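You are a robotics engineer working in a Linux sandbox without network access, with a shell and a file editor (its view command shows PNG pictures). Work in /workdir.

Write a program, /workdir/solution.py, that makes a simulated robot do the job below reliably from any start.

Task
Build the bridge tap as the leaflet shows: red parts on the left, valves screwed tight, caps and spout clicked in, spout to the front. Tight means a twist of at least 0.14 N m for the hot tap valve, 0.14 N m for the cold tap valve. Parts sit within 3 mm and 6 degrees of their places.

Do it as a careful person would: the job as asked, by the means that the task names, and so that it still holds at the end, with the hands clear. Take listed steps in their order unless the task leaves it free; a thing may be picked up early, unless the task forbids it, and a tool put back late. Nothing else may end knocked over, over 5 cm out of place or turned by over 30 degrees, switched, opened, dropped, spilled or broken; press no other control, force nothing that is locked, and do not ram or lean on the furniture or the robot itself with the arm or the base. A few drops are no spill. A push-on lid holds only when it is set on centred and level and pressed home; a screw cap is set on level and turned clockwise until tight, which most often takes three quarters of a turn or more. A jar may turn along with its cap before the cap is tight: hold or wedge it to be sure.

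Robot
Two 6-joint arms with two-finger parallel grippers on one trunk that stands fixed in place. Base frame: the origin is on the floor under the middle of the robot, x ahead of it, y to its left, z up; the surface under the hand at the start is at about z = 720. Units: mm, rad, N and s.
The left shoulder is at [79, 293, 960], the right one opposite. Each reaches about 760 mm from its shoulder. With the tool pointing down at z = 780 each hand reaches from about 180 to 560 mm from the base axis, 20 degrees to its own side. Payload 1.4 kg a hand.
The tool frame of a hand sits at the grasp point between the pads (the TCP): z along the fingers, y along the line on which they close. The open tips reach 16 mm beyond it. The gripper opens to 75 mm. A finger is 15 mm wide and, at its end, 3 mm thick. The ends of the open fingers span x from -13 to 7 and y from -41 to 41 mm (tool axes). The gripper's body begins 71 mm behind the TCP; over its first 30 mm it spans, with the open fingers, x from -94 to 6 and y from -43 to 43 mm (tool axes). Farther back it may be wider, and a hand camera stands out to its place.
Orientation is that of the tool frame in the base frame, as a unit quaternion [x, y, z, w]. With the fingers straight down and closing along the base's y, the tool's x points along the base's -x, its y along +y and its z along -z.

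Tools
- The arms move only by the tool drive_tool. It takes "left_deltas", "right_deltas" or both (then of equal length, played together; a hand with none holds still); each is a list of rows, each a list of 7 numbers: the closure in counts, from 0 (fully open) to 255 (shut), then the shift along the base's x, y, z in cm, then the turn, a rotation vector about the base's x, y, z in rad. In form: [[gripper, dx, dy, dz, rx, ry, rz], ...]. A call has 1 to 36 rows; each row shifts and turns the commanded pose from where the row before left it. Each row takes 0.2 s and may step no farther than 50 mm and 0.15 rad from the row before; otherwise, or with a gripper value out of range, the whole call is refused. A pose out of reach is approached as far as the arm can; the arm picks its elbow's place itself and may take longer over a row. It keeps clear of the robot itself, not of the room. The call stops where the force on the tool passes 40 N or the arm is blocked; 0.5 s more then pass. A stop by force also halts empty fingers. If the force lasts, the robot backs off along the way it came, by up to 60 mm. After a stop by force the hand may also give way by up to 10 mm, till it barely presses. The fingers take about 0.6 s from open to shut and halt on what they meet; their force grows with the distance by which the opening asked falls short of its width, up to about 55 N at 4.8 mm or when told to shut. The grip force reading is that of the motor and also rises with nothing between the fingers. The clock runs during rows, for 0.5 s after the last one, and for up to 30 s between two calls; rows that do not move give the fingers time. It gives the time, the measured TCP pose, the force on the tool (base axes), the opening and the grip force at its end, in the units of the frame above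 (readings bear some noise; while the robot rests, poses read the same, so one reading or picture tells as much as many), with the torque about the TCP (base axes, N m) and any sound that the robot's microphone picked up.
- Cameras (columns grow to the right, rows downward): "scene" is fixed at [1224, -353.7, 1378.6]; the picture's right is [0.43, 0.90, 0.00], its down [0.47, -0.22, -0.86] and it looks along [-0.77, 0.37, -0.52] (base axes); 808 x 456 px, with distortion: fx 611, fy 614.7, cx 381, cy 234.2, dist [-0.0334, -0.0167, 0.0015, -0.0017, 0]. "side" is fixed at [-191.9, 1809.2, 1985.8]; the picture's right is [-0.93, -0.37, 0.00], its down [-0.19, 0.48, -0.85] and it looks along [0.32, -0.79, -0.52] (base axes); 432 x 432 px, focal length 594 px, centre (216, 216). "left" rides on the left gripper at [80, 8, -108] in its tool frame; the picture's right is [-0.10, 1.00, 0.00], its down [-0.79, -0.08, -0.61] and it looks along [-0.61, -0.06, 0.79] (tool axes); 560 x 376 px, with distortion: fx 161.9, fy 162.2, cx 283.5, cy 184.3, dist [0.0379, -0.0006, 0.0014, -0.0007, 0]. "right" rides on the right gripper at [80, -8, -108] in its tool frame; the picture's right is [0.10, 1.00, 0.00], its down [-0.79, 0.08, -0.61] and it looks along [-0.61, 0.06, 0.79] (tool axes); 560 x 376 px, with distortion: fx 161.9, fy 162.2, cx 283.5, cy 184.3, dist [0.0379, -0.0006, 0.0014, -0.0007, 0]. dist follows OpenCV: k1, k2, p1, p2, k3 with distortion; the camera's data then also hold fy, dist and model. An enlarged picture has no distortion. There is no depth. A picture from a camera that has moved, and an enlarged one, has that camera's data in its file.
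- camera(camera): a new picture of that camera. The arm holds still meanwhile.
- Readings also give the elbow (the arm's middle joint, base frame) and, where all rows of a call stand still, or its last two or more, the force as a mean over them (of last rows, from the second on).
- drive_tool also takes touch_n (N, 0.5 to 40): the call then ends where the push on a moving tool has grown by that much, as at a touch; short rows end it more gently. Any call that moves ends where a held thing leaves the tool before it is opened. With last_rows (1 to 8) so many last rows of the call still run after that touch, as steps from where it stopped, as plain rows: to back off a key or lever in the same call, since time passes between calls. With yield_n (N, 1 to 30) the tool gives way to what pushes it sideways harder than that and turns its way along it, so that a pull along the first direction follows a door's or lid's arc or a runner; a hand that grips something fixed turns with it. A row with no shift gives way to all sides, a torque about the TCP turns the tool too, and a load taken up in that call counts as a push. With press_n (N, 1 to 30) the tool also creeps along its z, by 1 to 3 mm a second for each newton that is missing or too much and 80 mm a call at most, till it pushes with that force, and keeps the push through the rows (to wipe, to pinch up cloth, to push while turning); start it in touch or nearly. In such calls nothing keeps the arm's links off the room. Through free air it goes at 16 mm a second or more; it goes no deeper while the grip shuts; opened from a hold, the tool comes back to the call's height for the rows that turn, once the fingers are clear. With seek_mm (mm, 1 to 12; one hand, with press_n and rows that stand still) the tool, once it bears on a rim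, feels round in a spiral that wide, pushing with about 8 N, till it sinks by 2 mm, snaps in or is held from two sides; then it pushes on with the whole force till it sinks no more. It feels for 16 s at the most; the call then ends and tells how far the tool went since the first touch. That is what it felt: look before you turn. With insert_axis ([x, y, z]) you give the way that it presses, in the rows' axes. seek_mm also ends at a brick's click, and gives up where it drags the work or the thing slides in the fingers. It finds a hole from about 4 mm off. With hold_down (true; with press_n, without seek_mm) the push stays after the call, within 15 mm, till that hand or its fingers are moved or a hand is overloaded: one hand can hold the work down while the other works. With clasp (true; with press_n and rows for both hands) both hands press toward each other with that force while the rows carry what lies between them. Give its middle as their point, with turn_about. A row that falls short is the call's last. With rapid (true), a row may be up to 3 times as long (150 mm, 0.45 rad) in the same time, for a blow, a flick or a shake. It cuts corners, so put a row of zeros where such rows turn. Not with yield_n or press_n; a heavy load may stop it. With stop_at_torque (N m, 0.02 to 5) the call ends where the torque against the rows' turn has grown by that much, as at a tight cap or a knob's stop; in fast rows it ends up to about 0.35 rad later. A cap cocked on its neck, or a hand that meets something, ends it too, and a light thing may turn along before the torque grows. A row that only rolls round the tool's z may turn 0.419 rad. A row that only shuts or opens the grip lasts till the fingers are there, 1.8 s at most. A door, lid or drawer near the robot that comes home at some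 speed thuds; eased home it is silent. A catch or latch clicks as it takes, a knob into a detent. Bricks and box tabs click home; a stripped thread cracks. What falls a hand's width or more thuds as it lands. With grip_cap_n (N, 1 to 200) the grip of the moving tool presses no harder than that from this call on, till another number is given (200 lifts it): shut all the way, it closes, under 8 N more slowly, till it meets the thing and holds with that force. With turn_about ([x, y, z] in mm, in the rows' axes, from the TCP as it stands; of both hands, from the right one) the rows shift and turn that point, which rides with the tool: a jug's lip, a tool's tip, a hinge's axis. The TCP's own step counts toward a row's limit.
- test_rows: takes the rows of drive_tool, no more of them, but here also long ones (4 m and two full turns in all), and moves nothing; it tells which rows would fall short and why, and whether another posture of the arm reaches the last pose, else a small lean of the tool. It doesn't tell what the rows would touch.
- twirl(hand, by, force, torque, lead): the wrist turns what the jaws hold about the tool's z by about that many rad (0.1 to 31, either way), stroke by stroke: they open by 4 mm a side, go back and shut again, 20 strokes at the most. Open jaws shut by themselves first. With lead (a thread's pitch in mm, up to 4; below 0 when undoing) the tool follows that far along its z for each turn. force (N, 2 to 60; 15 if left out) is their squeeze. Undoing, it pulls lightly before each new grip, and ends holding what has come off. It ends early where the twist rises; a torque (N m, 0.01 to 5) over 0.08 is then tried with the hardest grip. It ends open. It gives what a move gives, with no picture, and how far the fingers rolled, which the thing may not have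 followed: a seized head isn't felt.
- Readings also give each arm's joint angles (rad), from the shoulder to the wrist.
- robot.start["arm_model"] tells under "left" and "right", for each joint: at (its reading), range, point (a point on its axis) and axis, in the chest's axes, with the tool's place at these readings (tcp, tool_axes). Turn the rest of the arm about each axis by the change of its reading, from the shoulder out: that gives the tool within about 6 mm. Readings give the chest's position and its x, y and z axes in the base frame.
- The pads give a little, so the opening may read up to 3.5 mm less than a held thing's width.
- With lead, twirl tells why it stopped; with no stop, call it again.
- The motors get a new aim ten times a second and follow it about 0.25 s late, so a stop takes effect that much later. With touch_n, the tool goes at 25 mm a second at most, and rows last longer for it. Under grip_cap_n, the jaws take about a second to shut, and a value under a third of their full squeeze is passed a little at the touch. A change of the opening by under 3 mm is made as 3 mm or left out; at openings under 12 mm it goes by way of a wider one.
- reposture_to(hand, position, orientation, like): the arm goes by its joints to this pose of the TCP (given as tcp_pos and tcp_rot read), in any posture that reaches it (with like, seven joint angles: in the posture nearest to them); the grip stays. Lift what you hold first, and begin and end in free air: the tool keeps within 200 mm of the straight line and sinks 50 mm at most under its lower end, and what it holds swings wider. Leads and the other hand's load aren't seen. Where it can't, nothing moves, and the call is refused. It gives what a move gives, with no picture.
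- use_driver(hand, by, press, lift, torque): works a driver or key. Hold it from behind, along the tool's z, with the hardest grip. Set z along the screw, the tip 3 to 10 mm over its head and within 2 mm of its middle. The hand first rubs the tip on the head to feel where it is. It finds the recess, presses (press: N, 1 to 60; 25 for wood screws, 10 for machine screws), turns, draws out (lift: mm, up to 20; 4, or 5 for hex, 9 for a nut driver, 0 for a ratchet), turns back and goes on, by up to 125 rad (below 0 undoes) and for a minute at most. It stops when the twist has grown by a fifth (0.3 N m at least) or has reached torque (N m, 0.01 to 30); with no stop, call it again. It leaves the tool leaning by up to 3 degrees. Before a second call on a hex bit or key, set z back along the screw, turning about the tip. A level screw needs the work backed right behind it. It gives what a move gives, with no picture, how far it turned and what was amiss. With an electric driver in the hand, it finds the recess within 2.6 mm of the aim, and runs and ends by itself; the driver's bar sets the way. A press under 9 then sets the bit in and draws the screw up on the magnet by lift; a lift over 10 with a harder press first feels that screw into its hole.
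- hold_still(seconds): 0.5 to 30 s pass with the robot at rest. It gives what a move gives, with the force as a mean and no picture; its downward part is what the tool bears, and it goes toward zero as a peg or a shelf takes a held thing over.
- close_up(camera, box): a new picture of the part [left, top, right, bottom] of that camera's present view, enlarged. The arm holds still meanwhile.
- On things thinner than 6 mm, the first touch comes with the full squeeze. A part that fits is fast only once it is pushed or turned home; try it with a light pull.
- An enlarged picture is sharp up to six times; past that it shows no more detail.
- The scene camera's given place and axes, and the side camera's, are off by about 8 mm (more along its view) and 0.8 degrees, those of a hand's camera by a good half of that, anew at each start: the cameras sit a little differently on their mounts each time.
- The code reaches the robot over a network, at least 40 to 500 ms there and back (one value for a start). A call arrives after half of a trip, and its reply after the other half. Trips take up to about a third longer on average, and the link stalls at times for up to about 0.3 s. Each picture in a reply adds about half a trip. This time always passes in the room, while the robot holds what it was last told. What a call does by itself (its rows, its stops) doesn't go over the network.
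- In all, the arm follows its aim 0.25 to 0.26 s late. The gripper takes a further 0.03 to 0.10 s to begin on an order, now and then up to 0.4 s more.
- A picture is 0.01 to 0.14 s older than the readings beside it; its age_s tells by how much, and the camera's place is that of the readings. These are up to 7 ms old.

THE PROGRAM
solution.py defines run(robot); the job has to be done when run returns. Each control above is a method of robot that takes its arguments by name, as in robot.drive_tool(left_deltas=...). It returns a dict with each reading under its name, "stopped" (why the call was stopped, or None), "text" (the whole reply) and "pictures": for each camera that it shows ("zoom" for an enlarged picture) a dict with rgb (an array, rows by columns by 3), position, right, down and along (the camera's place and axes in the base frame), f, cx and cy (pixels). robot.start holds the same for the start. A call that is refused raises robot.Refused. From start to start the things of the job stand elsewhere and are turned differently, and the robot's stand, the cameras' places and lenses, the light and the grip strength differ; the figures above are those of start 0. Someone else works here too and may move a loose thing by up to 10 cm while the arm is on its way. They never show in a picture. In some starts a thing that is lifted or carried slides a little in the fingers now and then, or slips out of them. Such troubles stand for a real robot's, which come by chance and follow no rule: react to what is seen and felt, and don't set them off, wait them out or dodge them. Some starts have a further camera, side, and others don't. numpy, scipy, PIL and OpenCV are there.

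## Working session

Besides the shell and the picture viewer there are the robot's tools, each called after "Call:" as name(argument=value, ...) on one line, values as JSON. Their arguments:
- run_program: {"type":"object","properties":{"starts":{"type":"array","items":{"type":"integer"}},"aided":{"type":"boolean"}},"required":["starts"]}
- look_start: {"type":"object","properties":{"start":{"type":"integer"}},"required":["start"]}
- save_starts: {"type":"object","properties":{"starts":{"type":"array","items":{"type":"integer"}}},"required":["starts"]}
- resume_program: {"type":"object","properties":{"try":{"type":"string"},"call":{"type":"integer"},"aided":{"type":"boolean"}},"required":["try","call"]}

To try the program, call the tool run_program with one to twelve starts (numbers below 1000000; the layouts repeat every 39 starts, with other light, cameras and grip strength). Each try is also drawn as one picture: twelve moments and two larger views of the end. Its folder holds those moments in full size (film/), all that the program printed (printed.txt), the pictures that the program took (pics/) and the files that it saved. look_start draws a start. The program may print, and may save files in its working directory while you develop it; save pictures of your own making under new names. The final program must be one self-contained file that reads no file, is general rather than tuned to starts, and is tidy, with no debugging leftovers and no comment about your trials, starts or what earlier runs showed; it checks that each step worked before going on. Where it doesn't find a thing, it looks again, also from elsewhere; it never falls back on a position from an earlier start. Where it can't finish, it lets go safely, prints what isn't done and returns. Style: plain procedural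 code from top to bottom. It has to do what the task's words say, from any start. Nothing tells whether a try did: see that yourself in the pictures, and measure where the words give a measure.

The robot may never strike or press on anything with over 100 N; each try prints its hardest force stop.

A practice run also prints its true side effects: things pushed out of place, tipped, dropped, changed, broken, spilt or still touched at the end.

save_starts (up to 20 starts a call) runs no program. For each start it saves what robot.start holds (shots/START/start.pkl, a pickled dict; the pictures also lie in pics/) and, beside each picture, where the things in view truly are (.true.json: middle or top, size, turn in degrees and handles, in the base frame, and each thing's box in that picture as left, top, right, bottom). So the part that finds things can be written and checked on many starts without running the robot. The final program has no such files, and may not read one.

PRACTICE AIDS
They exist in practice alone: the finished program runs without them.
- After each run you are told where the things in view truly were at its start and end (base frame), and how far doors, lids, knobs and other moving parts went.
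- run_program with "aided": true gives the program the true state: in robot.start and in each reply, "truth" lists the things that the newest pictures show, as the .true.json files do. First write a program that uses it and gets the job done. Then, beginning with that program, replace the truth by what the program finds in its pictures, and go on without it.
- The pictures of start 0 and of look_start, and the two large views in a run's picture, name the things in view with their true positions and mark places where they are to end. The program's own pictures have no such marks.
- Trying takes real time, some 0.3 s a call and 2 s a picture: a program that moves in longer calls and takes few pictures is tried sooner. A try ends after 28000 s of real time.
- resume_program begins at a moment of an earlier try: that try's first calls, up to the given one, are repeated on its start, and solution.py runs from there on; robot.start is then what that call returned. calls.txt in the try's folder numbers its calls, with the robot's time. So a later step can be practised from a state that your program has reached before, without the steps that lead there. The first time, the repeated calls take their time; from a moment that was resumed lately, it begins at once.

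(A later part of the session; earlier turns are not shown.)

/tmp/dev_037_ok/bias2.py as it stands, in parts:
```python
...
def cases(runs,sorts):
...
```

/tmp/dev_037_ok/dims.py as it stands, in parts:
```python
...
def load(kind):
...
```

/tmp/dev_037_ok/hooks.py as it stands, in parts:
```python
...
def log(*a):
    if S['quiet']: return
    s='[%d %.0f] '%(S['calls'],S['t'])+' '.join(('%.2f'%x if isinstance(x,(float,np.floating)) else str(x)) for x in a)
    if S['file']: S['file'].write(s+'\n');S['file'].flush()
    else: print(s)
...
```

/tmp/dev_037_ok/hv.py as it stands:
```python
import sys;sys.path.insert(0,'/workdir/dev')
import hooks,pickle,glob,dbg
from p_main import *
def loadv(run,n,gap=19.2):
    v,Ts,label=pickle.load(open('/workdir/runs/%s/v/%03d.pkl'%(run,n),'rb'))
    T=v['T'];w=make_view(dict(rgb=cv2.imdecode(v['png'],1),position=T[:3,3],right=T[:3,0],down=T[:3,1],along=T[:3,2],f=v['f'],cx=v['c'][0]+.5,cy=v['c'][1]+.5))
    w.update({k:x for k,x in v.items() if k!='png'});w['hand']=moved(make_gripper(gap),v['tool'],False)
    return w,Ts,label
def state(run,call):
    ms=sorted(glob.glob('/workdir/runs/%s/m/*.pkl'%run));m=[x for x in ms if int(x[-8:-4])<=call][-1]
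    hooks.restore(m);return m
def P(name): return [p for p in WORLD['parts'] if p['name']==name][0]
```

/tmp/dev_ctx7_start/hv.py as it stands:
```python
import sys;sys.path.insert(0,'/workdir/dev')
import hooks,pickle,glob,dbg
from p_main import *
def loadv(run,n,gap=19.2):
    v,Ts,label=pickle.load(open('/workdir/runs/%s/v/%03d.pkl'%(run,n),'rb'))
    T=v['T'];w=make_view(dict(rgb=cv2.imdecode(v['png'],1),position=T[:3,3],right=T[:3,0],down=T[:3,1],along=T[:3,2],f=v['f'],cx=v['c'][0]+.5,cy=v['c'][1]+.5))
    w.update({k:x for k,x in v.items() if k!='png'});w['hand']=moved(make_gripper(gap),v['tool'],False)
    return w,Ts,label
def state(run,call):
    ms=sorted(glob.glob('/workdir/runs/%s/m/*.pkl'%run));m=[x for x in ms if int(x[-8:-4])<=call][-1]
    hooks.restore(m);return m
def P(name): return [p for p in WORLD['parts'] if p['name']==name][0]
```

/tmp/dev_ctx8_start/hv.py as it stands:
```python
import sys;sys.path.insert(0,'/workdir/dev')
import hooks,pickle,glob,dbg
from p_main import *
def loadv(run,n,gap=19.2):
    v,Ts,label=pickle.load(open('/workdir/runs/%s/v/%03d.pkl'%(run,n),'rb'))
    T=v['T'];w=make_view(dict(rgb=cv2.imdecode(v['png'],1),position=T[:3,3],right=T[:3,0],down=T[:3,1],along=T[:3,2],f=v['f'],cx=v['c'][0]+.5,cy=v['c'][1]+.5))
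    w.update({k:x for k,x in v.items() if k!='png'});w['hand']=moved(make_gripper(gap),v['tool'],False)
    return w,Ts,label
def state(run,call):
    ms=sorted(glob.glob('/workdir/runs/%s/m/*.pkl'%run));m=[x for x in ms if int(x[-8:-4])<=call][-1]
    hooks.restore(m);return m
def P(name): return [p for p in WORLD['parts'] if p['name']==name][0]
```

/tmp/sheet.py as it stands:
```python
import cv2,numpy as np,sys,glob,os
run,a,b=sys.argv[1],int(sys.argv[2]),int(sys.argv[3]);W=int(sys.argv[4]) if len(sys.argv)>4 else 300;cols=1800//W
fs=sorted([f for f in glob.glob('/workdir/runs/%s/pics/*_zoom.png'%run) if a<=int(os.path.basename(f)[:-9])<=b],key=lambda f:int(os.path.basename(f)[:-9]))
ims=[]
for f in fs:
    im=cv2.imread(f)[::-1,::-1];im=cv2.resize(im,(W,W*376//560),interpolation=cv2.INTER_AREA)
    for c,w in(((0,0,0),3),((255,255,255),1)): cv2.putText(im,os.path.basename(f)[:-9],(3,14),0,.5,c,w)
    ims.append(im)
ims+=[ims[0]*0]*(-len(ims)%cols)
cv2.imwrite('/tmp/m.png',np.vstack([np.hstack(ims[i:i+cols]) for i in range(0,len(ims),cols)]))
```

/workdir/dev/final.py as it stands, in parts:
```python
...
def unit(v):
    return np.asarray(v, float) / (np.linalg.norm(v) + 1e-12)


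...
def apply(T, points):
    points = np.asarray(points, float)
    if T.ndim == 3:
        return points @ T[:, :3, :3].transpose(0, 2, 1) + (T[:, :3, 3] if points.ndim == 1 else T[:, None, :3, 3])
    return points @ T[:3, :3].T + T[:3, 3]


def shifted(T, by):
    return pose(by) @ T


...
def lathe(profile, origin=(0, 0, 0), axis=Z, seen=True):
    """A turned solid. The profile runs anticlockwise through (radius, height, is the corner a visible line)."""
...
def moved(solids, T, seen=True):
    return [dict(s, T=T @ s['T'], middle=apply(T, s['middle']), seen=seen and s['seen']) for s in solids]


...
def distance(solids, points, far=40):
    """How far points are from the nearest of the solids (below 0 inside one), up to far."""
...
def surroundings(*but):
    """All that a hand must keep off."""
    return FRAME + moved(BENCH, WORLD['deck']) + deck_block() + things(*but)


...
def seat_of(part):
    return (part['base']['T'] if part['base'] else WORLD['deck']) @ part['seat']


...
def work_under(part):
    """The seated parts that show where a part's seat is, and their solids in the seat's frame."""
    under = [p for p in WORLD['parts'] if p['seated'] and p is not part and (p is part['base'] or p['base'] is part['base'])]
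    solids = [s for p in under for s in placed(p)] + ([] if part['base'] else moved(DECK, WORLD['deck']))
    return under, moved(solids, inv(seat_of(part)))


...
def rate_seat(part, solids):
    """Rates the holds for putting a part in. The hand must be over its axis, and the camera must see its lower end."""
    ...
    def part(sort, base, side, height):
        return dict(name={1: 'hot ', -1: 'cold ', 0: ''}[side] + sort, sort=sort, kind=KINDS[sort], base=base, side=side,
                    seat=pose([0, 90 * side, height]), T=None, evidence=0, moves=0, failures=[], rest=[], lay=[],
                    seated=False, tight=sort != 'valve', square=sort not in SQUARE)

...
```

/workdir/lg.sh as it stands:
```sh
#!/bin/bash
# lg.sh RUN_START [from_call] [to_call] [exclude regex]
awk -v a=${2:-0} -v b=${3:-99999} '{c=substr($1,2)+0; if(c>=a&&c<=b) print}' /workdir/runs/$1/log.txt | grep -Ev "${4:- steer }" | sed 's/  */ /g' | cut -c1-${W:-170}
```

View /tmp/m.png

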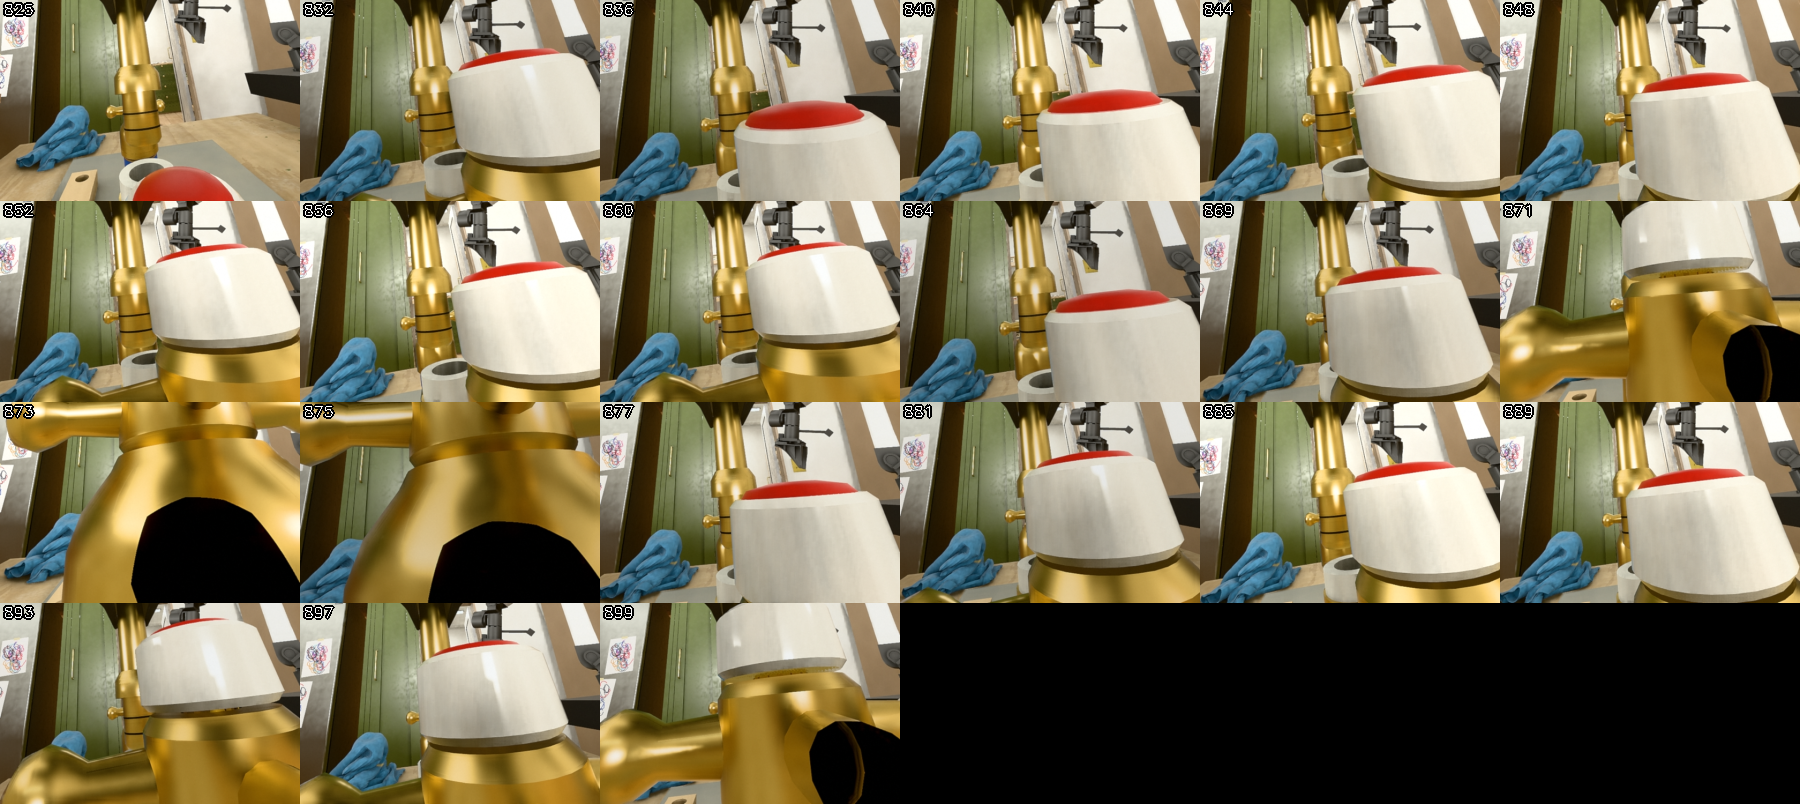

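```bash
cd /workdir; python3 /tmp/sheet.py 038_start50 790 832 450; python3 - <<E
import json,numpy as np,glob,os
for f in sorted(glob.glob('runs/038_start50/pics/8[0-9][0-9]_zoom.json')):
    d=json.load(open(f));a=d['along'];r=d['right'];print(os.path.basename(f)[:3],np.round(d['position'],0),np.round(d['along'],2),'right az %.1f'%np.degrees(np.arctan2(r[1],r[0])))
E
```

```text
803 [242. 234. 859.] [ 0.67  0.55 -0.5 ] right az 127.8
810 [241. 229. 867.] [ 0.59  0.59 -0.56] right az 127.7
812 [251. 476. 917.] [ 0.19 -0.3  -0.94] right az 37.7
816 [254. 480. 892.] [ 0.16 -0.31 -0.94] right az 37.9
825 [575. 243. 919.] [-0.08 -0.93  0.35] right az -1.9
832 [583. 234. 894.] [-0.1  -0.88  0.46] right az -2.0
836 [580. 233. 902.] [-0.1  -0.88  0.46] right az -2.3
840 [580. 234. 900.] [-0.1  -0.88  0.46] right az -2.3
844 [584. 234. 896.] [-0.11 -0.88  0.47] right az -2.4
848 [578. 233. 896.] [-0.1  -0.88  0.46] right az -2.6
852 [583. 234. 892.] [-0.1  -0.88  0.47] right az -2.4
856 [584. 234. 895.] [-0.12 -0.87  0.48] right az -2.6
860 [583. 235. 891.] [-0.11 -0.88  0.47] right az -3.0
864 [582. 233. 899.] [-0.11 -0.87  0.48] right az -3.1
869 [577. 232. 895.] [-0.08 -0.88  0.46] right az -1.7
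871 [576. 232. 882.] [-0.07 -0.88  0.47] right az -1.7
873 [575. 232. 864.] [-0.06 -0.88  0.46] right az -1.7
875 [575. 232. 863.] [-0.06 -0.88  0.46] right az -1.6
877 [578. 232. 897.] [-0.07 -0.88  0.46] right az -1.5
881 [578. 232. 893.] [-0.09 -0.88  0.46] right az -2.3
885 [581. 233. 895.] [-0.1  -0.88  0.46] right az -2.1
889 [579. 232. 896.] [-0.1  -0.88  0.46] right az -2.2
893 [580. 232. 887.] [-0.09 -0.88  0.47] right az -1.8
897 [575. 232. 890.] [-0.08 -0.88  0.47] right az -1.7
899 [575. 233. 881.] [-0.08 -0.88  0.47] right az -1.8
```

View /tmp/m.png

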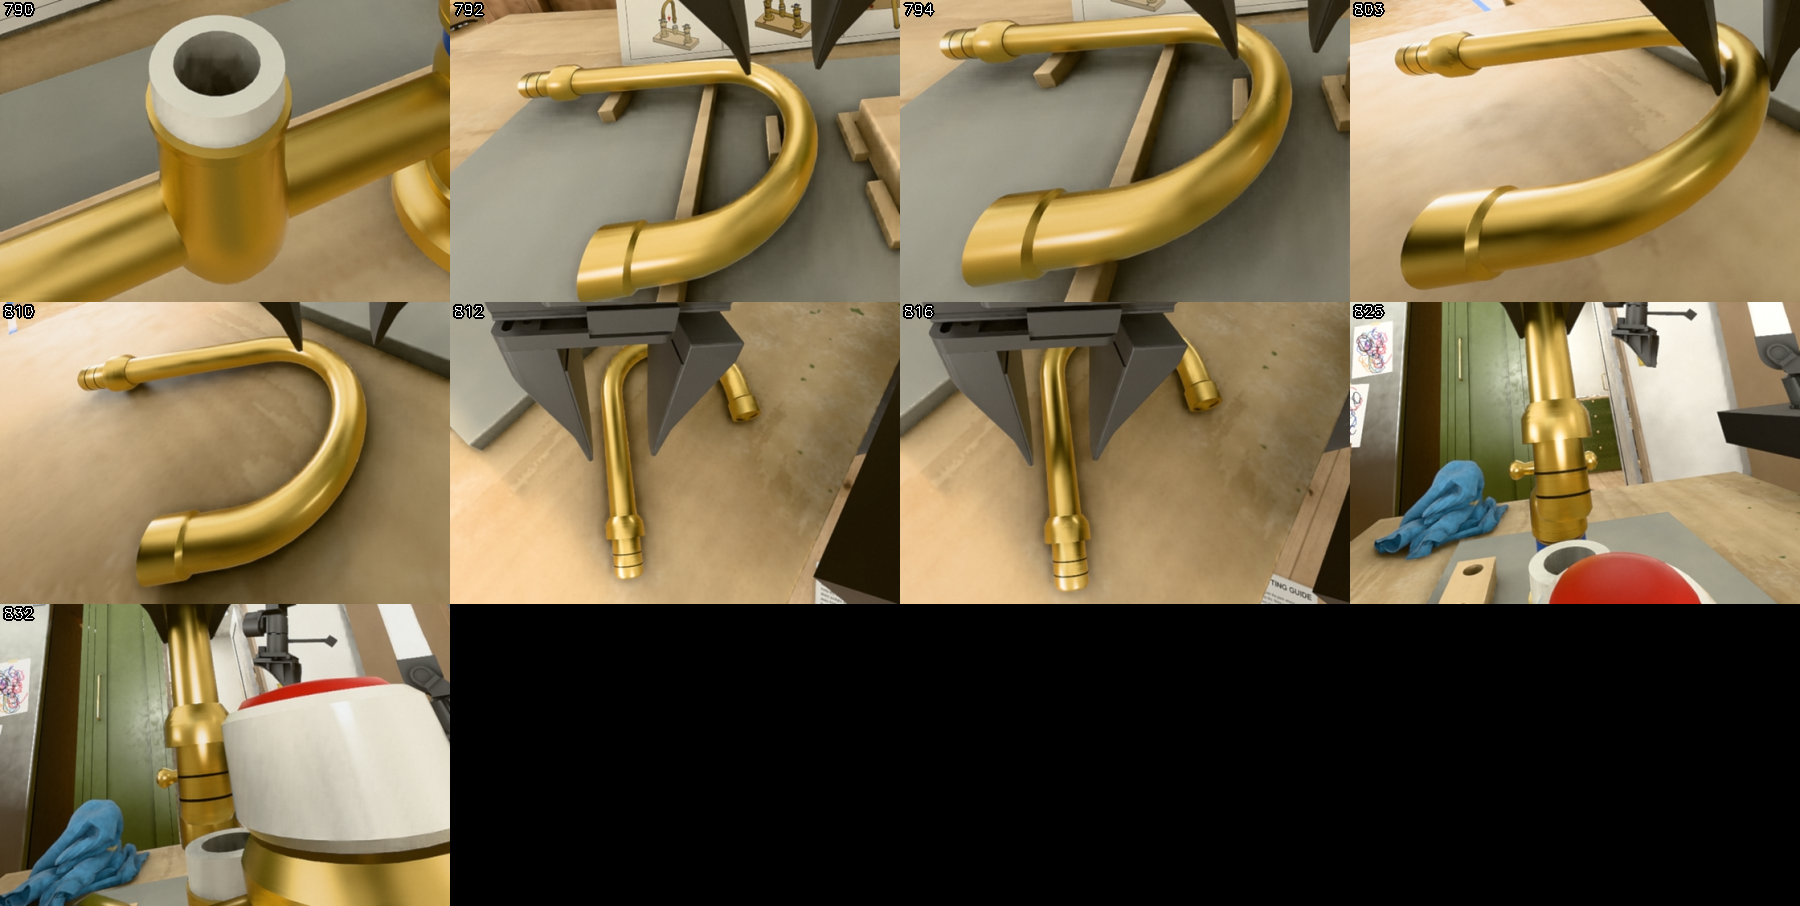

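```bash
cd /workdir; cat > /tmp/sl.py <<'E'
from hv import *
for run in ('037_start0','037_start18','037_start30','037_start35'):
    L=open('runs/%s/log.txt'%run).read().split('\n')
    c=[int(l[1:].split()[0]) for l in L if 'MARK spout' in l][0]
    state(run,c);part=P('spout');solids=surroundings(part);kind=part['kind']
    scores,poses=rate_seat(part,solids);mouth=apply(seat_of(part),kind['entry']*Z)
    print(run,WORLD['deck'][:3,3])
    for h,arm in enumerate(ARMS.values()):
        k=np.flatnonzero(scores[h]>-25);out=[]
        for up in (kind['entry']+6,0):
            eyes=apply(shifted(poses[h,k],up*Z),arm['lens'][:3,3])
            lines=eyes[:,None]+np.linspace(0,.7,15)[:,None]*(mouth-eyes)[:,None]
            out.append(distance(solids,lines,20).min(1))
        print(' ',arm['hand'],' '.join('%d(p%d s%d):%.0f|%.0f,%.0f'%(i,i//24,i%24,scores[h,i],a,b) for i,a,b in zip(k,*out)))
E
./py /tmp/sl.py; cat dev/bias2.py; cat dev/shr2.py
```

```text
037_start0 [553.45  61.66 765.4 ]
  left 66(p2 s18):-11|-4,-3 67(p2 s19):-10|6,1 90(p3 s18):-16|-2,-2 91(p3 s19):-9|1,0 115(p4 s19):-14|4,-2 116(p4 s20):-7|12,20 139(p5 s19):-19|-2,-0 140(p5 s20):-10|19,18 141(p5 s21):-12|20,18 306(p12 s18):-14|3,-3 330(p13 s18):-14|-4,-2 331(p13 s19):-12|6,2
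  right 53(p2 s5):-9|7,-0 54(p2 s6):-12|-0,-2 77(p3 s5):-7|7,4 78(p3 s6):-9|-2,-1 100(p4 s4):-5|11,20 101(p4 s5):-12|-3,-1 102(p4 s6):-23|-3,-2 123(p5 s3):-10|18,17 124(p5 s4):-8|14,17 125(p5 s5):-19|3,-1 147(p6 s3):-10|15,13 294(p12 s6):-20|8,-4
037_start18 [673.86 -24.14 766.72]
  left 116(p4 s20):-6|15,20 139(p5 s19):-22|1,3 140(p5 s20):-9|19,18 141(p5 s21):-11|19,18 165(p6 s21):-9|15,14 189(p7 s21):-12|10,12
  right 100(p4 s4):-7|15,20 101(p4 s5):-22|3,2 123(p5 s3):-11|20,18 124(p5 s4):-10|20,18 125(p5 s5):-19|2,3 147(p6 s3):-9|15,15 171(p7 s3):-12|10,12
037_start30 [596.19   2.7  763.74]
  left 67(p2 s19):-10|7,0 91(p3 s19):-8|6,4 115(p4 s19):-14|-2,-1 116(p4 s20):-7|11,20 139(p5 s19):-21|3,-1 140(p5 s20):-9|13,17 141(p5 s21):-11|18,17 165(p6 s21):-11|15,13
  right 53(p2 s5):-10|9,-2 77(p3 s5):-8|6,4 78(p3 s6):-18|-2,-2 100(p4 s4):-6|13,19 101(p4 s5):-12|-0,1 123(p5 s3):-11|17,15 124(p5 s4):-9|17,15 125(p5 s5):-20|3,1 147(p6 s3):-11|13,12
037_start35 [612.9  -50.03 764.76]
  left 67(p2 s19):-16|9,-1 91(p3 s19):-8|5,4 115(p4 s19):-11|0,1 116(p4 s20):-6|13,20 139(p5 s19):-20|2,0 140(p5 s20):-9|17,18 141(p5 s21):-11|19,18 165(p6 s21):-9|15,14 189(p7 s21):-13|10,11
  right 53(p2 s5):-10|8,-1 77(p3 s5):-9|4,2 100(p4 s4):-7|12,20 101(p4 s5):-13|2,-0 123(p5 s3):-11|19,18 124(p5 s4):-9|18,18 125(p5 s5):-20|1,0 147(p6 s3):-11|15,14 317(p13 s5):-12|7,-0
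import sys,re,collections
from hv import *
from multiprocessing import Pool
hooks.S['quiet']=True
np.set_printoptions(precision=1,suppress=True)
def cases(runs,sorts):
    out=[]
    for run in sorted(sum([glob.glob('/workdir/runs/%s_start*'%r) for r in runs],[])):
        try: L=open(run+'/log.txt').read().split('\n')
        except: continue
        name=last=None
        for l in L:
            m=re.search(r'^\[(\d+) .*MARK lined (.*) cpu',l)
            if m: name=m.group(2);call=int(m.group(1));first=last
            m=re.search(r'#(\d+) seat ',l)
            if m: last=int(m.group(1))
            if re.search(r'#(\d+) seated ',l) and last and name:
                if name.split()[-1] in sorts: out.append((run.split('/')[-1],call,name,first,last))
                last=name=None
    return out
def one(c):
    run,call,name,first,last=c
    state(run,call);part=P(name);arm=[a for a in ARMS.values() if a['part'] is part][0]
    v,(S,C),_=loadv(run,last,arm['gap']);arm['held']=inv(v['tool'])@C;kind=part['kind']
    for i in range(3):
        sight_held(arm,v,moved(work_under(part)[1],S),False);C=v['tool']@arm['held']
        S=find_work(v,part,S,v['hand']+moved(kind['solids'],C),3)
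    off=(C-S)[:3,3];sight=unit(C[:3,3]-v['T'][:3,3]);a=unit(sight[:2])
    return part['sort'],off[:2]@a,off[2],arm['share']*100,v['share']*100
def test(tag,cs):
    with Pool(2) as p: R=p.map(one,cs)
    for s in sorted({r[0] for r in R}):
        x=np.array([r[1:] for r in R if r[0]==s]);print(tag,s,len(x),np.median(x,0),np.std(x,0),flush=True)
if __name__=='__main__':
    cs=cases(['036','034'],('shroud','handle','cap'))
    test('base',cs)
    for r in (18.2,18.0):
        KINDS['shroud']['solids']=[lathe([(x*r/18.5 if x>15 else x,z,l) for x,z,l in SHROUD])]
        test(r,cs)
from bias2 import *
from scipy.optimize import least_squares
# profile fit on views of seated shrouds, seat from the work fit
V=[]
for run in sorted(glob.glob('/workdir/runs/03[46]_start*')):
    try: L=open(run+'/log.txt').read().split('\n')
    except: continue
    name=None
    for l in L:
        m=re.search(r'^\[(\d+) .*MARK lined (.*) cpu',l)
        if m: name=m.group(2);call=int(m.group(1))
        m=re.search(r'#(\d+) seated ',l)
        if m and name and 'shroud' in name:
            v,(S,C),_=loadv(run.split('/')[-1],int(m.group(1)),50);V.append((v,S,C));name=None
print(len(V))
def prof(p):
    R,k1,r2,z2,rt,H,rh=p
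    return [lathe([(14.2, 0, 1), (R, 0, 1), (R, k1, 0), (r2, z2, 0), (rt, H, 1), (rh, H, 1), (rh, 14, 1),(14.2, 14, 1), (14.2, 0, 1)])]
def score(p,show=False):
    s=prof(p);out=[]
    for v,S,C in V:
        T,sh,_=fit(s,S,[v],[.5,.5,.3,.003,.003,.01],None,v['hand'],8)
        sight=unit((S[:3,3]-v['T'][:3,3])*[1,1,0]);out.append((sh*100,(T-S)[:3,3]@sight,(T-S)[2,3]))
    out=np.array(out)
    if show: print(np.round(p,2).tolist(),out.mean(0).round(2).tolist(),flush=True)
    return out[:,0].mean()-3*(out[:,1].mean()**2+out[:,2].mean()**2)
p=np.array([18.5,12.4,16.9,17,12.2,24,8.4]);best=score(p,1)
for it in range(3):
    for i,d in enumerate([.12,.8,.15,.3,.1,.2,.1]):
        for sg in(-1,1):
            while True:
                q=p.copy();q[i]+=sg*d;s=score(q)
                if s>best: p,best=q,s
                else: break
    score(p,1)
```

```bash
cd /workdir; python3 - <<E
import cv2,numpy as np
ims=[cv2.imread('runs/038_start50/pics/%d_zoom.png'%n)[::-1,::-1] for n in (852,881,893,932,936,871)]
cv2.imwrite('/tmp/m.png',np.vstack([np.hstack(ims[:3]),np.hstack(ims[3:])]))
E
```

```text
(no output)
```

View /tmp/m.png

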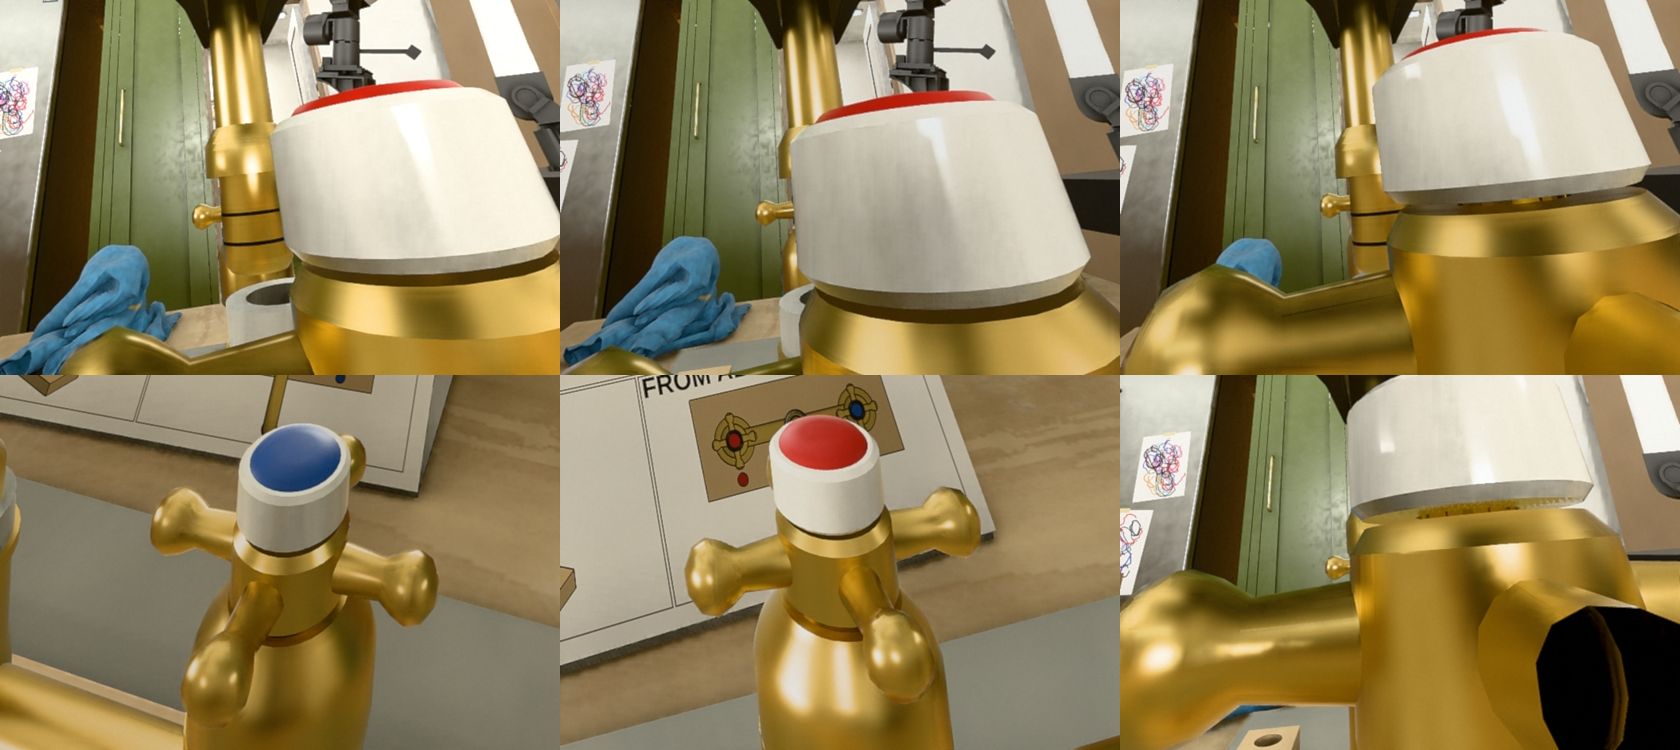

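```bash
cd /workdir; nproc; cat > /tmp/capfit.py <<'E'
from bias2 import *
V=[]
for run,call,name,first,last in cases(['037','036'],('cap',)):
    state(run,call);part=P(name);arm=[a for a in ARMS.values() if a['part'] is part][0]
    work=work_under(part)[1]
    v,(S,C),lab=loadv(run,last,arm['gap']);V.append(('B',v,S,C,moved(work,S)))
    v,(S,C),lab=loadv(run,first,arm['gap']);V.append(('C',v,S,C,moved(work,S)))
    v,(S,C),lab=loadv(run,last+1,39)
    if 'seated' in lab: V.append(('A',v,S,C,moved(work,S)))
print(len(V),flush=True)
def prof(p):
    z0,rb,cb,R,rt,ht,r3,h3,rd,hd=p
    return [lathe([(0,z0,0),(rb,z0,1),(R,z0+cb,1),(rt,ht,0),(r3,h3,0),(rd,h3+.01,1),(.62*rd,h3+.65*hd,0),(0,h3+hd,0)])]
def ev(a):
    p,i=a;s=prof(p) if p is not None else KINDS['cap']['solids'];k,v,S,C,work=V[i]
    T,sh,_=fit(s,C if k=='C' else S,[v],[1.5,1.5,1.5,.02,.02,.01] if k=='C' else [1,1,1,.01,.01,.01],None,v['hand']+work,8)
    sight=unit((S[:3,3]-v['T'][:3,3])*[1,1,0])
    return sh*100,(T-S)[:3,3]@sight,(T-S)[2,3]
K=np.array([v[0] for v in V])
pool=Pool(2)
def score(p,show=False):
    out=np.array(pool.map(ev,[(p,i) for i in range(len(V))]))
    if show: print(None if p is None else np.round(p,2).tolist(),[(k,np.mean(out[K==k],0).round(2).tolist(),np.std(out[K==k],0).round(2).tolist()) for k in 'ABC'],flush=True)
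    return out[:,0].mean()-sum(2*(np.median(out[K==k,1:],0)**2).sum() for k in 'AB')
score(None,1)
p=np.array([0,10.3,.7,11,10.4,9.2,9.3,10.2,8.6,1.8]);best=score(p,1)
for it in range(3):
    for i,d in enumerate([.15,.2,.15,.08,.1,.2,.15,.15,.1,.2]):
        for sg in(-1,1):
            while True:
                q=p.copy();q[i]+=sg*d;s=score(q)
                if s>best+.03: p,best=q,s
                else: break
    score(p,1)
E
time timeout 570 ./py /tmp/capfit.py
```

```text
2
126
None [('A', [71.47, -0.25, 1.25], [10.11, 0.72, 0.65]), ('B', [59.82, -0.01, 1.16], [7.83, 0.91, 0.53]), ('C', [59.1, 0.25, 13.63], [8.22, 0.69, 1.6])]
[0.0, 10.3, 0.7, 11.0, 10.4, 9.2, 9.3, 10.2, 8.6, 1.8] [('A', [61.21, -2.78, 2.81], [9.27, 0.93, 0.73]), ('B', [47.65, -1.45, 1.57], [7.47, 2.08, 0.95]), ('C', [47.4, -2.93, 14.33], [8.37, 1.86, 1.65])]
[-0.75, 10.3, 0.85, 11.08, 10.9, 9.0, 8.7, 10.2, 8.9, 2.2] [('A', [71.5, 0.58, 0.61], [7.21, 0.74, 0.73]), ('B', [60.91, 0.46, 0.95], [8.91, 0.86, 0.48]), ('C', [59.66, 0.76, 13.3], [7.17, 1.07, 1.63])]
[-0.75, 10.3, 0.85, 11.08, 11.0, 8.8, 8.85, 10.2, 8.9, 2.2] [('A', [73.31, 0.75, 0.47], [8.31, 0.76, 0.79]), ('B', [60.61, 0.41, 0.96], [8.83, 0.84, 0.51]), ('C', [59.27, 0.71, 13.32], [7.38, 1.02, 1.64])]
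[-0.75, 10.3, 0.85, 11.0, 11.0, 9.0, 8.85, 10.2, 8.9, 2.2] [('A', [73.58, 0.56, 0.55], [8.75, 0.71, 0.73]), ('B', [60.8, 0.29, 0.99], [8.35, 0.81, 0.49]), ('C', [59.52, 0.53, 13.34], [6.74, 1.02, 1.63])]
real	1m7.763s
user	2m5.567s
sys	0m0.509s
```

```bash
cd /workdir; grep -n "MARK" runs/037_start37/log.txt | tail -22 | cut -c1-70 | tr '\n' ';'; echo; grep -E "TRUTH.*handle|seated .* yaw" runs/037_start37/log.txt | tail -32 | cut -c1-200; for d in runs/037_start*; do echo -n "$d: "; grep -oE "MARK (lined )?(hot|cold) cap" $d/log.txt | sed 's/MARK //; s/lined hot cap/h/; s/lined cold cap/c/' | tr '\n' ' '; echo; done
```

```text
421:[445 954] MARK lined cold shroud cpu 96;427:[453 963] MARK hot handle cpu 97;467:[500 1031] MARK lined hot handle cpu 102;472:[509 1042] MARK cold handle cpu 103;495:[534 1083] MARK lined cold handle cpu 105;500:[543 1095] MARK hot cap cpu 106;522:[567 1137] MARK lined hot cap cpu 108;545:[592 1171] MARK lined hot cap cpu 111;571:[620 1209] MARK lined hot cap cpu 114;585:[636 1234] MARK lined hot cap cpu 116;600:[652 1259] MARK lined hot cap cpu 118;614:[667 1283] MARK lined hot cap cpu 120;628:[683 1316] MARK hot cap cpu 122;652:[707 1361] MARK lined hot cap cpu 125;664:[719 1377] MARK cold cap cpu 126;706:[769 1451] MARK lined cold cap cpu 131;720:[785 1476] MARK lined cold cap cpu 134;729:[794 1489] MARK bush cpu 136;752:[819 1530] MARK lined bush cpu 137;769:[843 1575] MARK spout cpu 139;805:[878 1636] MARK lined spout cpu 146;823:[894 1665] MARK end cpu 150;
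[275 605] #119 seated 0.53 0.61 off [ 0.3 -0.4 -3. ] h 0.0 yaw 150.8
[309 665] #127 seated 0.61 0.55 off [-0.1  1.7  0.6] h 6.0 yaw 15.5
[311 668] #128 seated 0.63 0.39 off [0.8 0.5 1.1] h 5.9 yaw 15.1
[314 675] #129 seated 0.43 0.38 off [-1.1  1.4 -0.6] h 5.2 yaw 14.7
[319 690] #130 seated 0.43 0.37 off [-0.   1.  -1.2] h 4.6 yaw 10.8
[324 706] #131 seated 0.43 0.37 off [ 0.3  0.4 -1.2] h 4.2 yaw 4.5
[329 721] #132 seated 0.44 0.40 off [ 0.5  0.2 -1. ] h 3.6 yaw 0.1
[334 736] #133 seated 0.46 0.42 off [ 0.6  0.8 -0.7] h 3.0 yaw -3.2
[339 752] #134 seated 0.43 0.40 off [ 0.8  0.1 -0.8] h 2.3 yaw -6.8
[346 770] #135 seated 0.46 0.41 off [ 0.1 -0.2 -1. ] h 1.6 yaw -11.0
[352 786] #136 seated 0.42 0.41 off [ 0.4  0.  -0.6] h 0.8 yaw -15.8
[357 802] #137 seated 0.46 0.33 off [-0.5  1.  -1.4] h 0.6 yaw -20.5
[363 818] #138 seated 0.42 0.43 off [-1.5  0.2 -0.9] h -0.4 yaw -47.3
[365 820] #139 seated 0.44 0.41 off [-0.7 -0.  -0.6] h -0.3 yaw -47.5
[378 839] #140 seated 0.44 0.58 off [ 0.4  2.7 -0.3] h 0.1 yaw -46.6
[388 851] #141 seated 0.46 0.58 off [ 0.6  3.3 -0.6] h 0.2 yaw -46.7
[421 908] #151 seated 0.60 0.47 off [ 1.4  0.  -0.3] h 0.0 yaw 29.3
[453 963] #160 seated 0.39 0.74 off [4.9 0.4 2. ] h -1.8 yaw -105.1
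[506 1039] TRUTH cross handle [610.   0. 882.   0.] y0
[509 1042] #175 seated 0.35 0.45 off [1.5 2.5 2.5] h -0.4 yaw 89.5
[540 1091] TRUTH cross handle [ 609. -180.  882.    0.] y-91
[543 1095] #184 seated 0.47 0.48 off [2.3 2.4 1.2] h 0.1 yaw 89.7
[712 1368] TRUTH cross handle [612.   1. 882.   0.] y-1 cross handle [ 611. -179.  882.    0.] y-79
[719 1377] #243 seated 0.47 0.64 off [ 2.2 -1.3 -0.7] h 0.8 yaw 46.0
[794 1489] #265 seated 0.29 0.70 off [1.9 1.3 3.4] h 0.2 yaw 14.1
[835 1561] #278 seated 0.56 0.75 off [0.8 3.1 0.6] h 4.1 yaw -17.8
[843 1575] #279 seated 0.56 0.74 off [0.7 3.6 1. ] h 0.6 yaw -17.4
[894 1665] #296 seated 0.29 0.54 off [-0.   0.9 -3.2] h 0.2 yaw -15.6
[897 1671] #298 seated 0.33 0.47 off [ 1.5  0.8 -0. ] h -1.4 yaw 2.2
[901 1683] #300 seated 0.50 0.47 off [0.  0.6 2. ] h -0.4 yaw 101.6
[918 1717] #304 seated 0.49 0.47 off [1.7 0.1 1.6] h -0.4 yaw 89.6
[922 1728] #306 seated 0.53 0.40 off [0.2 1.4 2. ] h -0.5 yaw 90.1
runs/037_start0: hot cap h cold cap c 
runs/037_start1: hot cap h cold cap c 
runs/037_start18: hot cap hot cap h cold cap cold cap c 
runs/037_start21: hot cap h cold cap c 
runs/037_start29: hot cap h cold cap c 
runs/037_start30: hot cap h cold cap c 
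runs/037_start35: hot cap h h h cold cap c c 
runs/037_start37: hot cap h h h h h h hot cap h cold cap c c 
runs/037_start4: hot cap h h h h cold cap c 
runs/037_start5: hot cap h cold cap c 
runs/037_start7: hot cap h cold cap c 
runs/037_start9: hot cap h cold cap c 
```

```bash
cd /workdir; W=150 ./lg.sh 037_start37 560 720 "steer|travel|line up" | cut -c1-130 | head -90; W=150 ./lg.sh 037_start4 0 2000 "steer|travel|line up" | awk '/MARK lined hot cap/{f=1} /MARK cold cap/{f=0} f' | cut -c1-130
```

```text
[561 1130] #188 seat 0.45 [ 0.2 -1.4 -0.7] held 0.41 [11. -0.4 15.2] at [ 1. 1.1 18.2]
[563 1132] #189 seat 0.44 [0.1 0.7 0.3] held 0.41 [11.9 0.5 14. ] at [-1.5 0.1 14.3]
[567 1137] #190 seat 0.43 [-0.3 0.1 -0.3] held 0.42 [11.9 0.6 14.1] at [ 0.5 0.4 12.7]
[567 1137] MARK lined hot cap cpu 108
[569 1139] #191 seat 0.41 [-0.8 1.1 -2.9] held 0.38 [12.1 0.8 13.6] at [-0.1 0.1 9.1]
[569 1139] press 3 3 1
[571 1144] #192 seat 0.42 [ 0.9 -0.3 2.6] held 0.38 [12.1 0.7 13.7] at [0.8 0.2 9.1]
[571 1144] press 3 5 2
[573 1150] #193 seat 0.42 [-1. 1.2 0.3] held 0.41 [12.4 0.8 13.3] at [1.2 0.2 9.2]
[575 1152] #194 seat 0.42 [0.8 2.2 2.1] held 0.42 [11.7 0.5 14.3] at [ 2.5 0.7 14.4]
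[579 1157] #195 seat 0.44 [ 0.2 -0.1 -0.3] held 0.47 [12.4 0.8 13.2] at [ 0.9 1.5 14.7]
[583 1162] #196 seat 0.44 [ 0.1 -0.3 -0.2] held 0.44 [12.2 0.7 13.5] at [-0.4 -0.1 13.2]
[587 1166] #197 seat 0.45 [ 0.6 -1.6 0.1] held 0.45 [11. 0.4 15.1] at [ 1.7 3.4 14.1]
[590 1170] #198 seat 0.44 [-0.6 0.6 -0.3] held 0.42 [11.9 0.6 13.9] at [-0.2 -0.7 13.1]
[592 1171] #199 seat 0.45 [ 0.8 -0.5 0.4] held 0.42 [11.9 0.6 14. ] at [-0.1 0.5 13.6]
[592 1171] MARK lined hot cap cpu 111
[594 1173] #200 seat 0.43 [-0.7 0.6 -3. ] held 0.41 [12.4 0.6 13.3] at [-1.1 -0. 9.1]
[594 1173] press 3 3 1
[596 1179] #201 seat 0.44 [0.2 1. 2.4] held 0.44 [12.9 0.8 12.7] at [-0.9 -0.1 9.1]
[596 1179] press 3 5 2
[598 1185] #202 seat 0.43 [-0.1 1. 0.6] held 0.42 [13. 0.8 12.5] at [-0.4 -0. 9.1]
[600 1187] #203 seat 0.42 [1.2 2.4 2.1] held 0.43 [12.8 0.8 12.8] at [ 0.8 0.7 14. ]
[604 1192] #204 seat 0.43 [ 1. -2. 0.2] held 0.45 [12.6 0.8 12.9] at [ 1. 2.9 11.7]
[608 1196] #205 seat 0.44 [-0.4 1.3 -0.5] held 0.47 [12.1 0.8 13.6] at [ 3.3 0.5 14.3]
[610 1198] #206 seat 0.44 [ 0.6 -1.6 0.3] held 0.44 [12.2 0.7 13.6] at [ 0.7 2. 10.1]
[612 1200] #207 seat 0.45 [ 0. -1. -0.7] held 0.41 [12.1 0.7 13.9] at [ 1.3 2.1 13. ]
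[616 1205] #208 seat 0.46 [-0.2 1. 0.3] held 0.43 [12. 0.3 13.9] at [ 2. -0.3 13. ]
[620 1209] #209 seat 0.46 [-0.7 1.4 0.3] held 0.45 [11.9 0.4 14. ] at [ 1.4 1.5 13.3]
[620 1209] MARK lined hot cap cpu 114
[622 1211] #210 seat 0.43 [-0.1 0.3 -3. ] held 0.38 [12.8 0.8 12.9] at [-0.3 0.9 9. ]
[622 1211] press 3 3 1
[624 1217] #211 seat 0.43 [0.2 0.2 2.8] held 0.37 [12.6 0.7 13. ] at [0.7 1.1 9. ]
[624 1217] press 3 5 2
[626 1223] #212 seat 0.43 [-0.3 0.5 0.1] held 0.38 [12.7 0.7 12.9] at [1.2 1.1 9. ]
[628 1225] #213 seat 0.46 [1.3 3. 2.1] held 0.46 [12.4 0.7 13.3] at [ 0.6 0.8 15.2]
[632 1229] #214 seat 0.47 [ 0. -0.3 0.2] held 0.44 [12.1 0.8 13.6] at [-0.2 0.6 14.5]
[636 1234] #215 seat 0.45 [ 0.3 -0.9 -0.4] held 0.44 [12.2 0.6 13.5] at [-1.3 -0.6 13.1]
[636 1234] MARK lined hot cap cpu 116
[638 1236] #216 seat 0.42 [-0.3 0.5 -2.9] held 0.41 [13.1 0.7 12.3] at [-3.1 -1.5 9.1]
[638 1236] press 3 3 1
[640 1241] #217 seat 0.44 [ 0.3 -0.5 2. ] held 0.42 [13. 0.7 12.6] at [-2.3 -1.2 9. ]
[640 1241] press 3 5 2
[641 1247] TRUTH cold tap valve [ 610. -180. 864. 0.] y-77
[642 1247] #218 seat 0.43 [0.2 0.9 0.5] held 0.39 [13.7 0.8 11.5] at [-3.2 -1.7 9.2]
[644 1249] #219 seat 0.44 [0.8 2.6 1.9] held 0.39 [13. 0.7 12.5] at [-2.9 -1.6 13.8]
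[648 1254] #220 seat 0.42 [ 1.1 -0.3 0.3] held 0.43 [12.5 0.8 13.1] at [ 2.1 1.1 10.8]
[652 1259] #221 seat 0.44 [-0.1 -0.1 -0.2] held 0.48 [11.8 0.8 13.9] at [ 2.6 1.3 10.7]
[652 1259] MARK lined hot cap cpu 118
[654 1261] #222 seat 0.43 [-0.3 0.5 -3. ] held 0.39 [12. 0.8 13.9] at [2.3 1.1 8.9]
[654 1261] press 3 3 1
[656 1266] #223 seat 0.42 [-1.6 0.3 2.5] held 0.43 [11.9 0.7 13.9] at [7.6 1.5 9.1]
[656 1266] press 3 5 2
[658 1272] #224 seat 0.42 [ 0.7 -0.8 0.7] held 0.40 [12.2 0.7 13.6] at [10.1 1.2 8.9]
[660 1275] #225 seat 0.42 [0.7 1.6 1.8] held 0.46 [12.2 0.6 13.6] at [ 9. 0.4 16.3]
[664 1280] #226 seat 0.43 [-0.4 0.4 0.4] held 0.42 [12.1 0.6 13.4] at [-1.4 -0.3 14.9]
[667 1283] #227 seat 0.42 [0.3 0.3 0.3] held 0.38 [11.9 0.2 14. ] at [-2. -1.4 9.7]
[667 1283] MARK lined hot cap cpu 120
[669 1285] #228 seat 0.40 [-0.4 0.2 -3.3] held 0.34 [12.1 0.3 13.7] at [-3.5 -2.1 7.7]
[669 1285] press 3 3 1
[671 1291] #229 seat 0.41 [1.7 0.5 2.6] held 0.38 [12.3 0.3 13.4] at [-3.6 -1.5 7.9]
[671 1291] press 3 5 2
[672 1297] TRUTH deck flange [611. 1. 774. 0.] y-19
[673 1297] #230 seat 0.40 [-0.6 0.1 -0.4] held 0.38 [12.5 0.4 13. ] at [-4.3 -1.5 8. ]
[677 1306] #231 hold 0.36 [12.7 0.4 12.6]
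[679 1311] put down, over by 1.92
[680 1312] TRUTH hot index cap [455. 58. 745. 1.] y-45
[683 1316] #232 hot cap 0.56 [5.4 4.83 3.17]
[683 1316] paint hot cap 8.00 56
[683 1316] MARK hot cap cpu 122
[683 1316] PLAN hot cap -0.11 left None 0 [0, 12] -0.04 -0.08 0 0
[686 1328] #233 hot cap 0.74 [-0.35 -2.85 -3.48]
[686 1328] paint hot cap 17.00 57
[688 1330] #234 hot cap 0.62 [-0.99 0.53 0.02]
[688 1330] paint hot cap 12.00 51
[691 1335] gripped hot cap 20.80 22
[694 1345] #235 seat 0.39 [ 1.4 0.5 -0.8] held 0.42 [ 8.7 -0.1 19. ] at [-0.8 -2.9 22.4]
[700 1353] #236 seat 0.35 [-0.5 1.1 0.2] held 0.42 [ 8.6 -0.2 19.3] at [ 0.6 -1.3 10. ]
[704 1358] #237 seat 0.35 [-1. -1.3 0.1] held 0.46 [ 8.7 -0.1 19.1] at [ 1.2 0.4 13.9]
[707 1361] #238 seat 0.36 [-0.4 -0.8 0.1] held 0.43 [ 8.8 -0.1 19. ] at [ 1. 0. 14.1]
[707 1361] MARK lined hot cap cpu 125
[709 1364] #239 seat 0.33 [-0.2 0.5 -0.9] held 0.48 [ 8.9 -0.1 18.7] at [ 0.4 -0.1 3.1]
[711 1365] #240 seat 0.35 [-0.2 0.1 -1.7] held 0.50 [ 8.8 -0.1 18.9] at [ 1.2 -0.8 1.8]
[711 1365] press 3.18 10 0.00
[712 1368] TRUTH cross handle [612. 1. 882. 0.] y-1 cross handle [ 611. -179. 882. 0.] y-79
[713 1368] #241 seat 0.35 [ 0.9 -0.5 1.9] held 0.50 [ 8.9 -0.1 18.9] at [ 1.3 -1. 1.7]
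[713 1368] press 3.09 16 0.00
[714 1372] REPLY ['heard: snap'] []
[715 1372] #242 seat 0.36 [-0.5 -0.1 0.1] held 0.51 [ 8.7 -0.1 19. ] at [ 1.1 -0.9 0.5]
[716 1373] TRUTH hot index cap [611. 0. 897. 2.] y-43
[717 1374] TRUTH hot index cap [611. 1. 897. 0.] y-43
[500 1102] MARK lined hot cap cpu 110
[502 1105] #181 seat 0.46 [-0.6 0.4 -1.1] held 0.60 [ 8.3 0.2 17. ] at [ 0.9 -0.7 6.7]
[502 1105] press 3 3 1
[504 1110] #182 seat 0.46 [ 0.9 -0.3 1.1] held 0.57 [ 8.3 0.2 16.9] at [ 0.6 -0.6 6.8]
[504 1110] press 3 5 2
[506 1116] #183 seat 0.47 [-0.4 -0.7 0.1] held 0.59 [ 8.3 0.2 16.9] at [ 0.3 -0.2 6.1]
[508 1119] #184 seat 0.51 [0.6 0.3 0.3] held 0.60 [ 8.8 0.4 16.1] at [ 2.2 -1. 21. ]
[513 1126] #185 seat 0.49 [-0.5 0.8 -1.1] held 0.57 [ 9.3 0.6 15.2] at [ 0.9 -0.4 15.1]
[513 1126] MARK lined hot cap cpu 111
[515 1128] #186 seat 0.48 [ 0.8 -0.8 -1. ] held 0.54 [ 9.9 0.9 14.3] at [-1. 0.5 9.1]
[515 1128] press 3 3 1
[516 1134] TRUTH cross handle [561. 100. 882. 0.] y90
[517 1134] #187 seat 0.47 [0.9 0.1 1.1] held 0.53 [ 9.9 0.8 14.3] at [-1. 0.4 9. ]
[517 1134] press 3 5 2
[519 1140] #188 seat 0.47 [-0.1 -0. -0.1] held 0.53 [10. 0.9 14.2] at [-1.3 0.6 9.1]
[521 1142] #189 seat 0.51 [1.2 0.5 0.2] held 0.56 [ 9.8 0.8 14.3] at [ 2.3 -0.9 21.5]
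[526 1150] #190 seat 0.46 [-0.3 -0.1 -0.3] held 0.53 [ 9.9 0.7 14.4] at [ 2.2 -0.4 13.2]
[526 1150] MARK lined hot cap cpu 112
[528 1152] #191 seat 0.46 [ 0.4 0. -1.6] held 0.54 [ 9.8 0.7 14.6] at [ 1.9 -0.2 9.4]
[528 1152] press 3 3 1
[530 1157] #192 seat 0.45 [ 0.2 -0.3 1.7] held 0.50 [ 8.1 0.2 16.9] at [ 7.5 -1.5 8.7]
[530 1157] press 3 5 2
[532 1163] #193 seat 0.44 [ 0.2 -0.4 -0.4] held 0.50 [ 7.8 0. 17.4] at [ 8.8 -1.4 8.6]
[534 1166] #194 seat 0.51 [ 1.6 -0. -0.5] held 0.56 [ 7.8 0.2 17.4] at [11.3 -2.5 23.8]
[538 1172] #195 seat 0.45 [ 0.4 0.3 -0.1] held 0.51 [ 7.8 0.1 17.3] at [-1.3 -0.2 13.8]
[538 1172] MARK lined hot cap cpu 113
[540 1174] #196 seat 0.42 [-0.1 0.3 -0.9] held 0.52 [ 8.2 0.2 16.9] at [-1.1 0.2 3.1]
[542 1176] #197 seat 0.44 [ 0.3 0. -0.2] held 0.51 [ 8.2 0.2 16.9] at [-0.8 0.1 3.1]
[542 1176] press 3.81 10 0.00
[544 1179] #198 seat 0.43 [ 0.5 -0.5 1.3] held 0.50 [ 8.6 0.3 16.4] at [-1.1 0.4 3.2]
[544 1179] press 3.77 16 0.00
[545 1183] REPLY ['heard: snap'] []
[546 1183] #199 seat 0.47 [-0. 0. 0.2] held 0.54 [ 8.5 0.2 16.5] at [-1.1 0.5 1.6]
[547 1184] TRUTH valve shroud [562. 100. 862. 0.] y-58 cross handle [561. -80. 882. 0.] y89 hot tap valve [562. 100. 864. 0.] y-58
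[548 1185] TRUTH hot index cap [561. 100. 897. 0.] y-42
[550 1188] #200 seated 0.45 0.71 off [0.9 0.1 1.1] h 1.0 yaw 49.6
```

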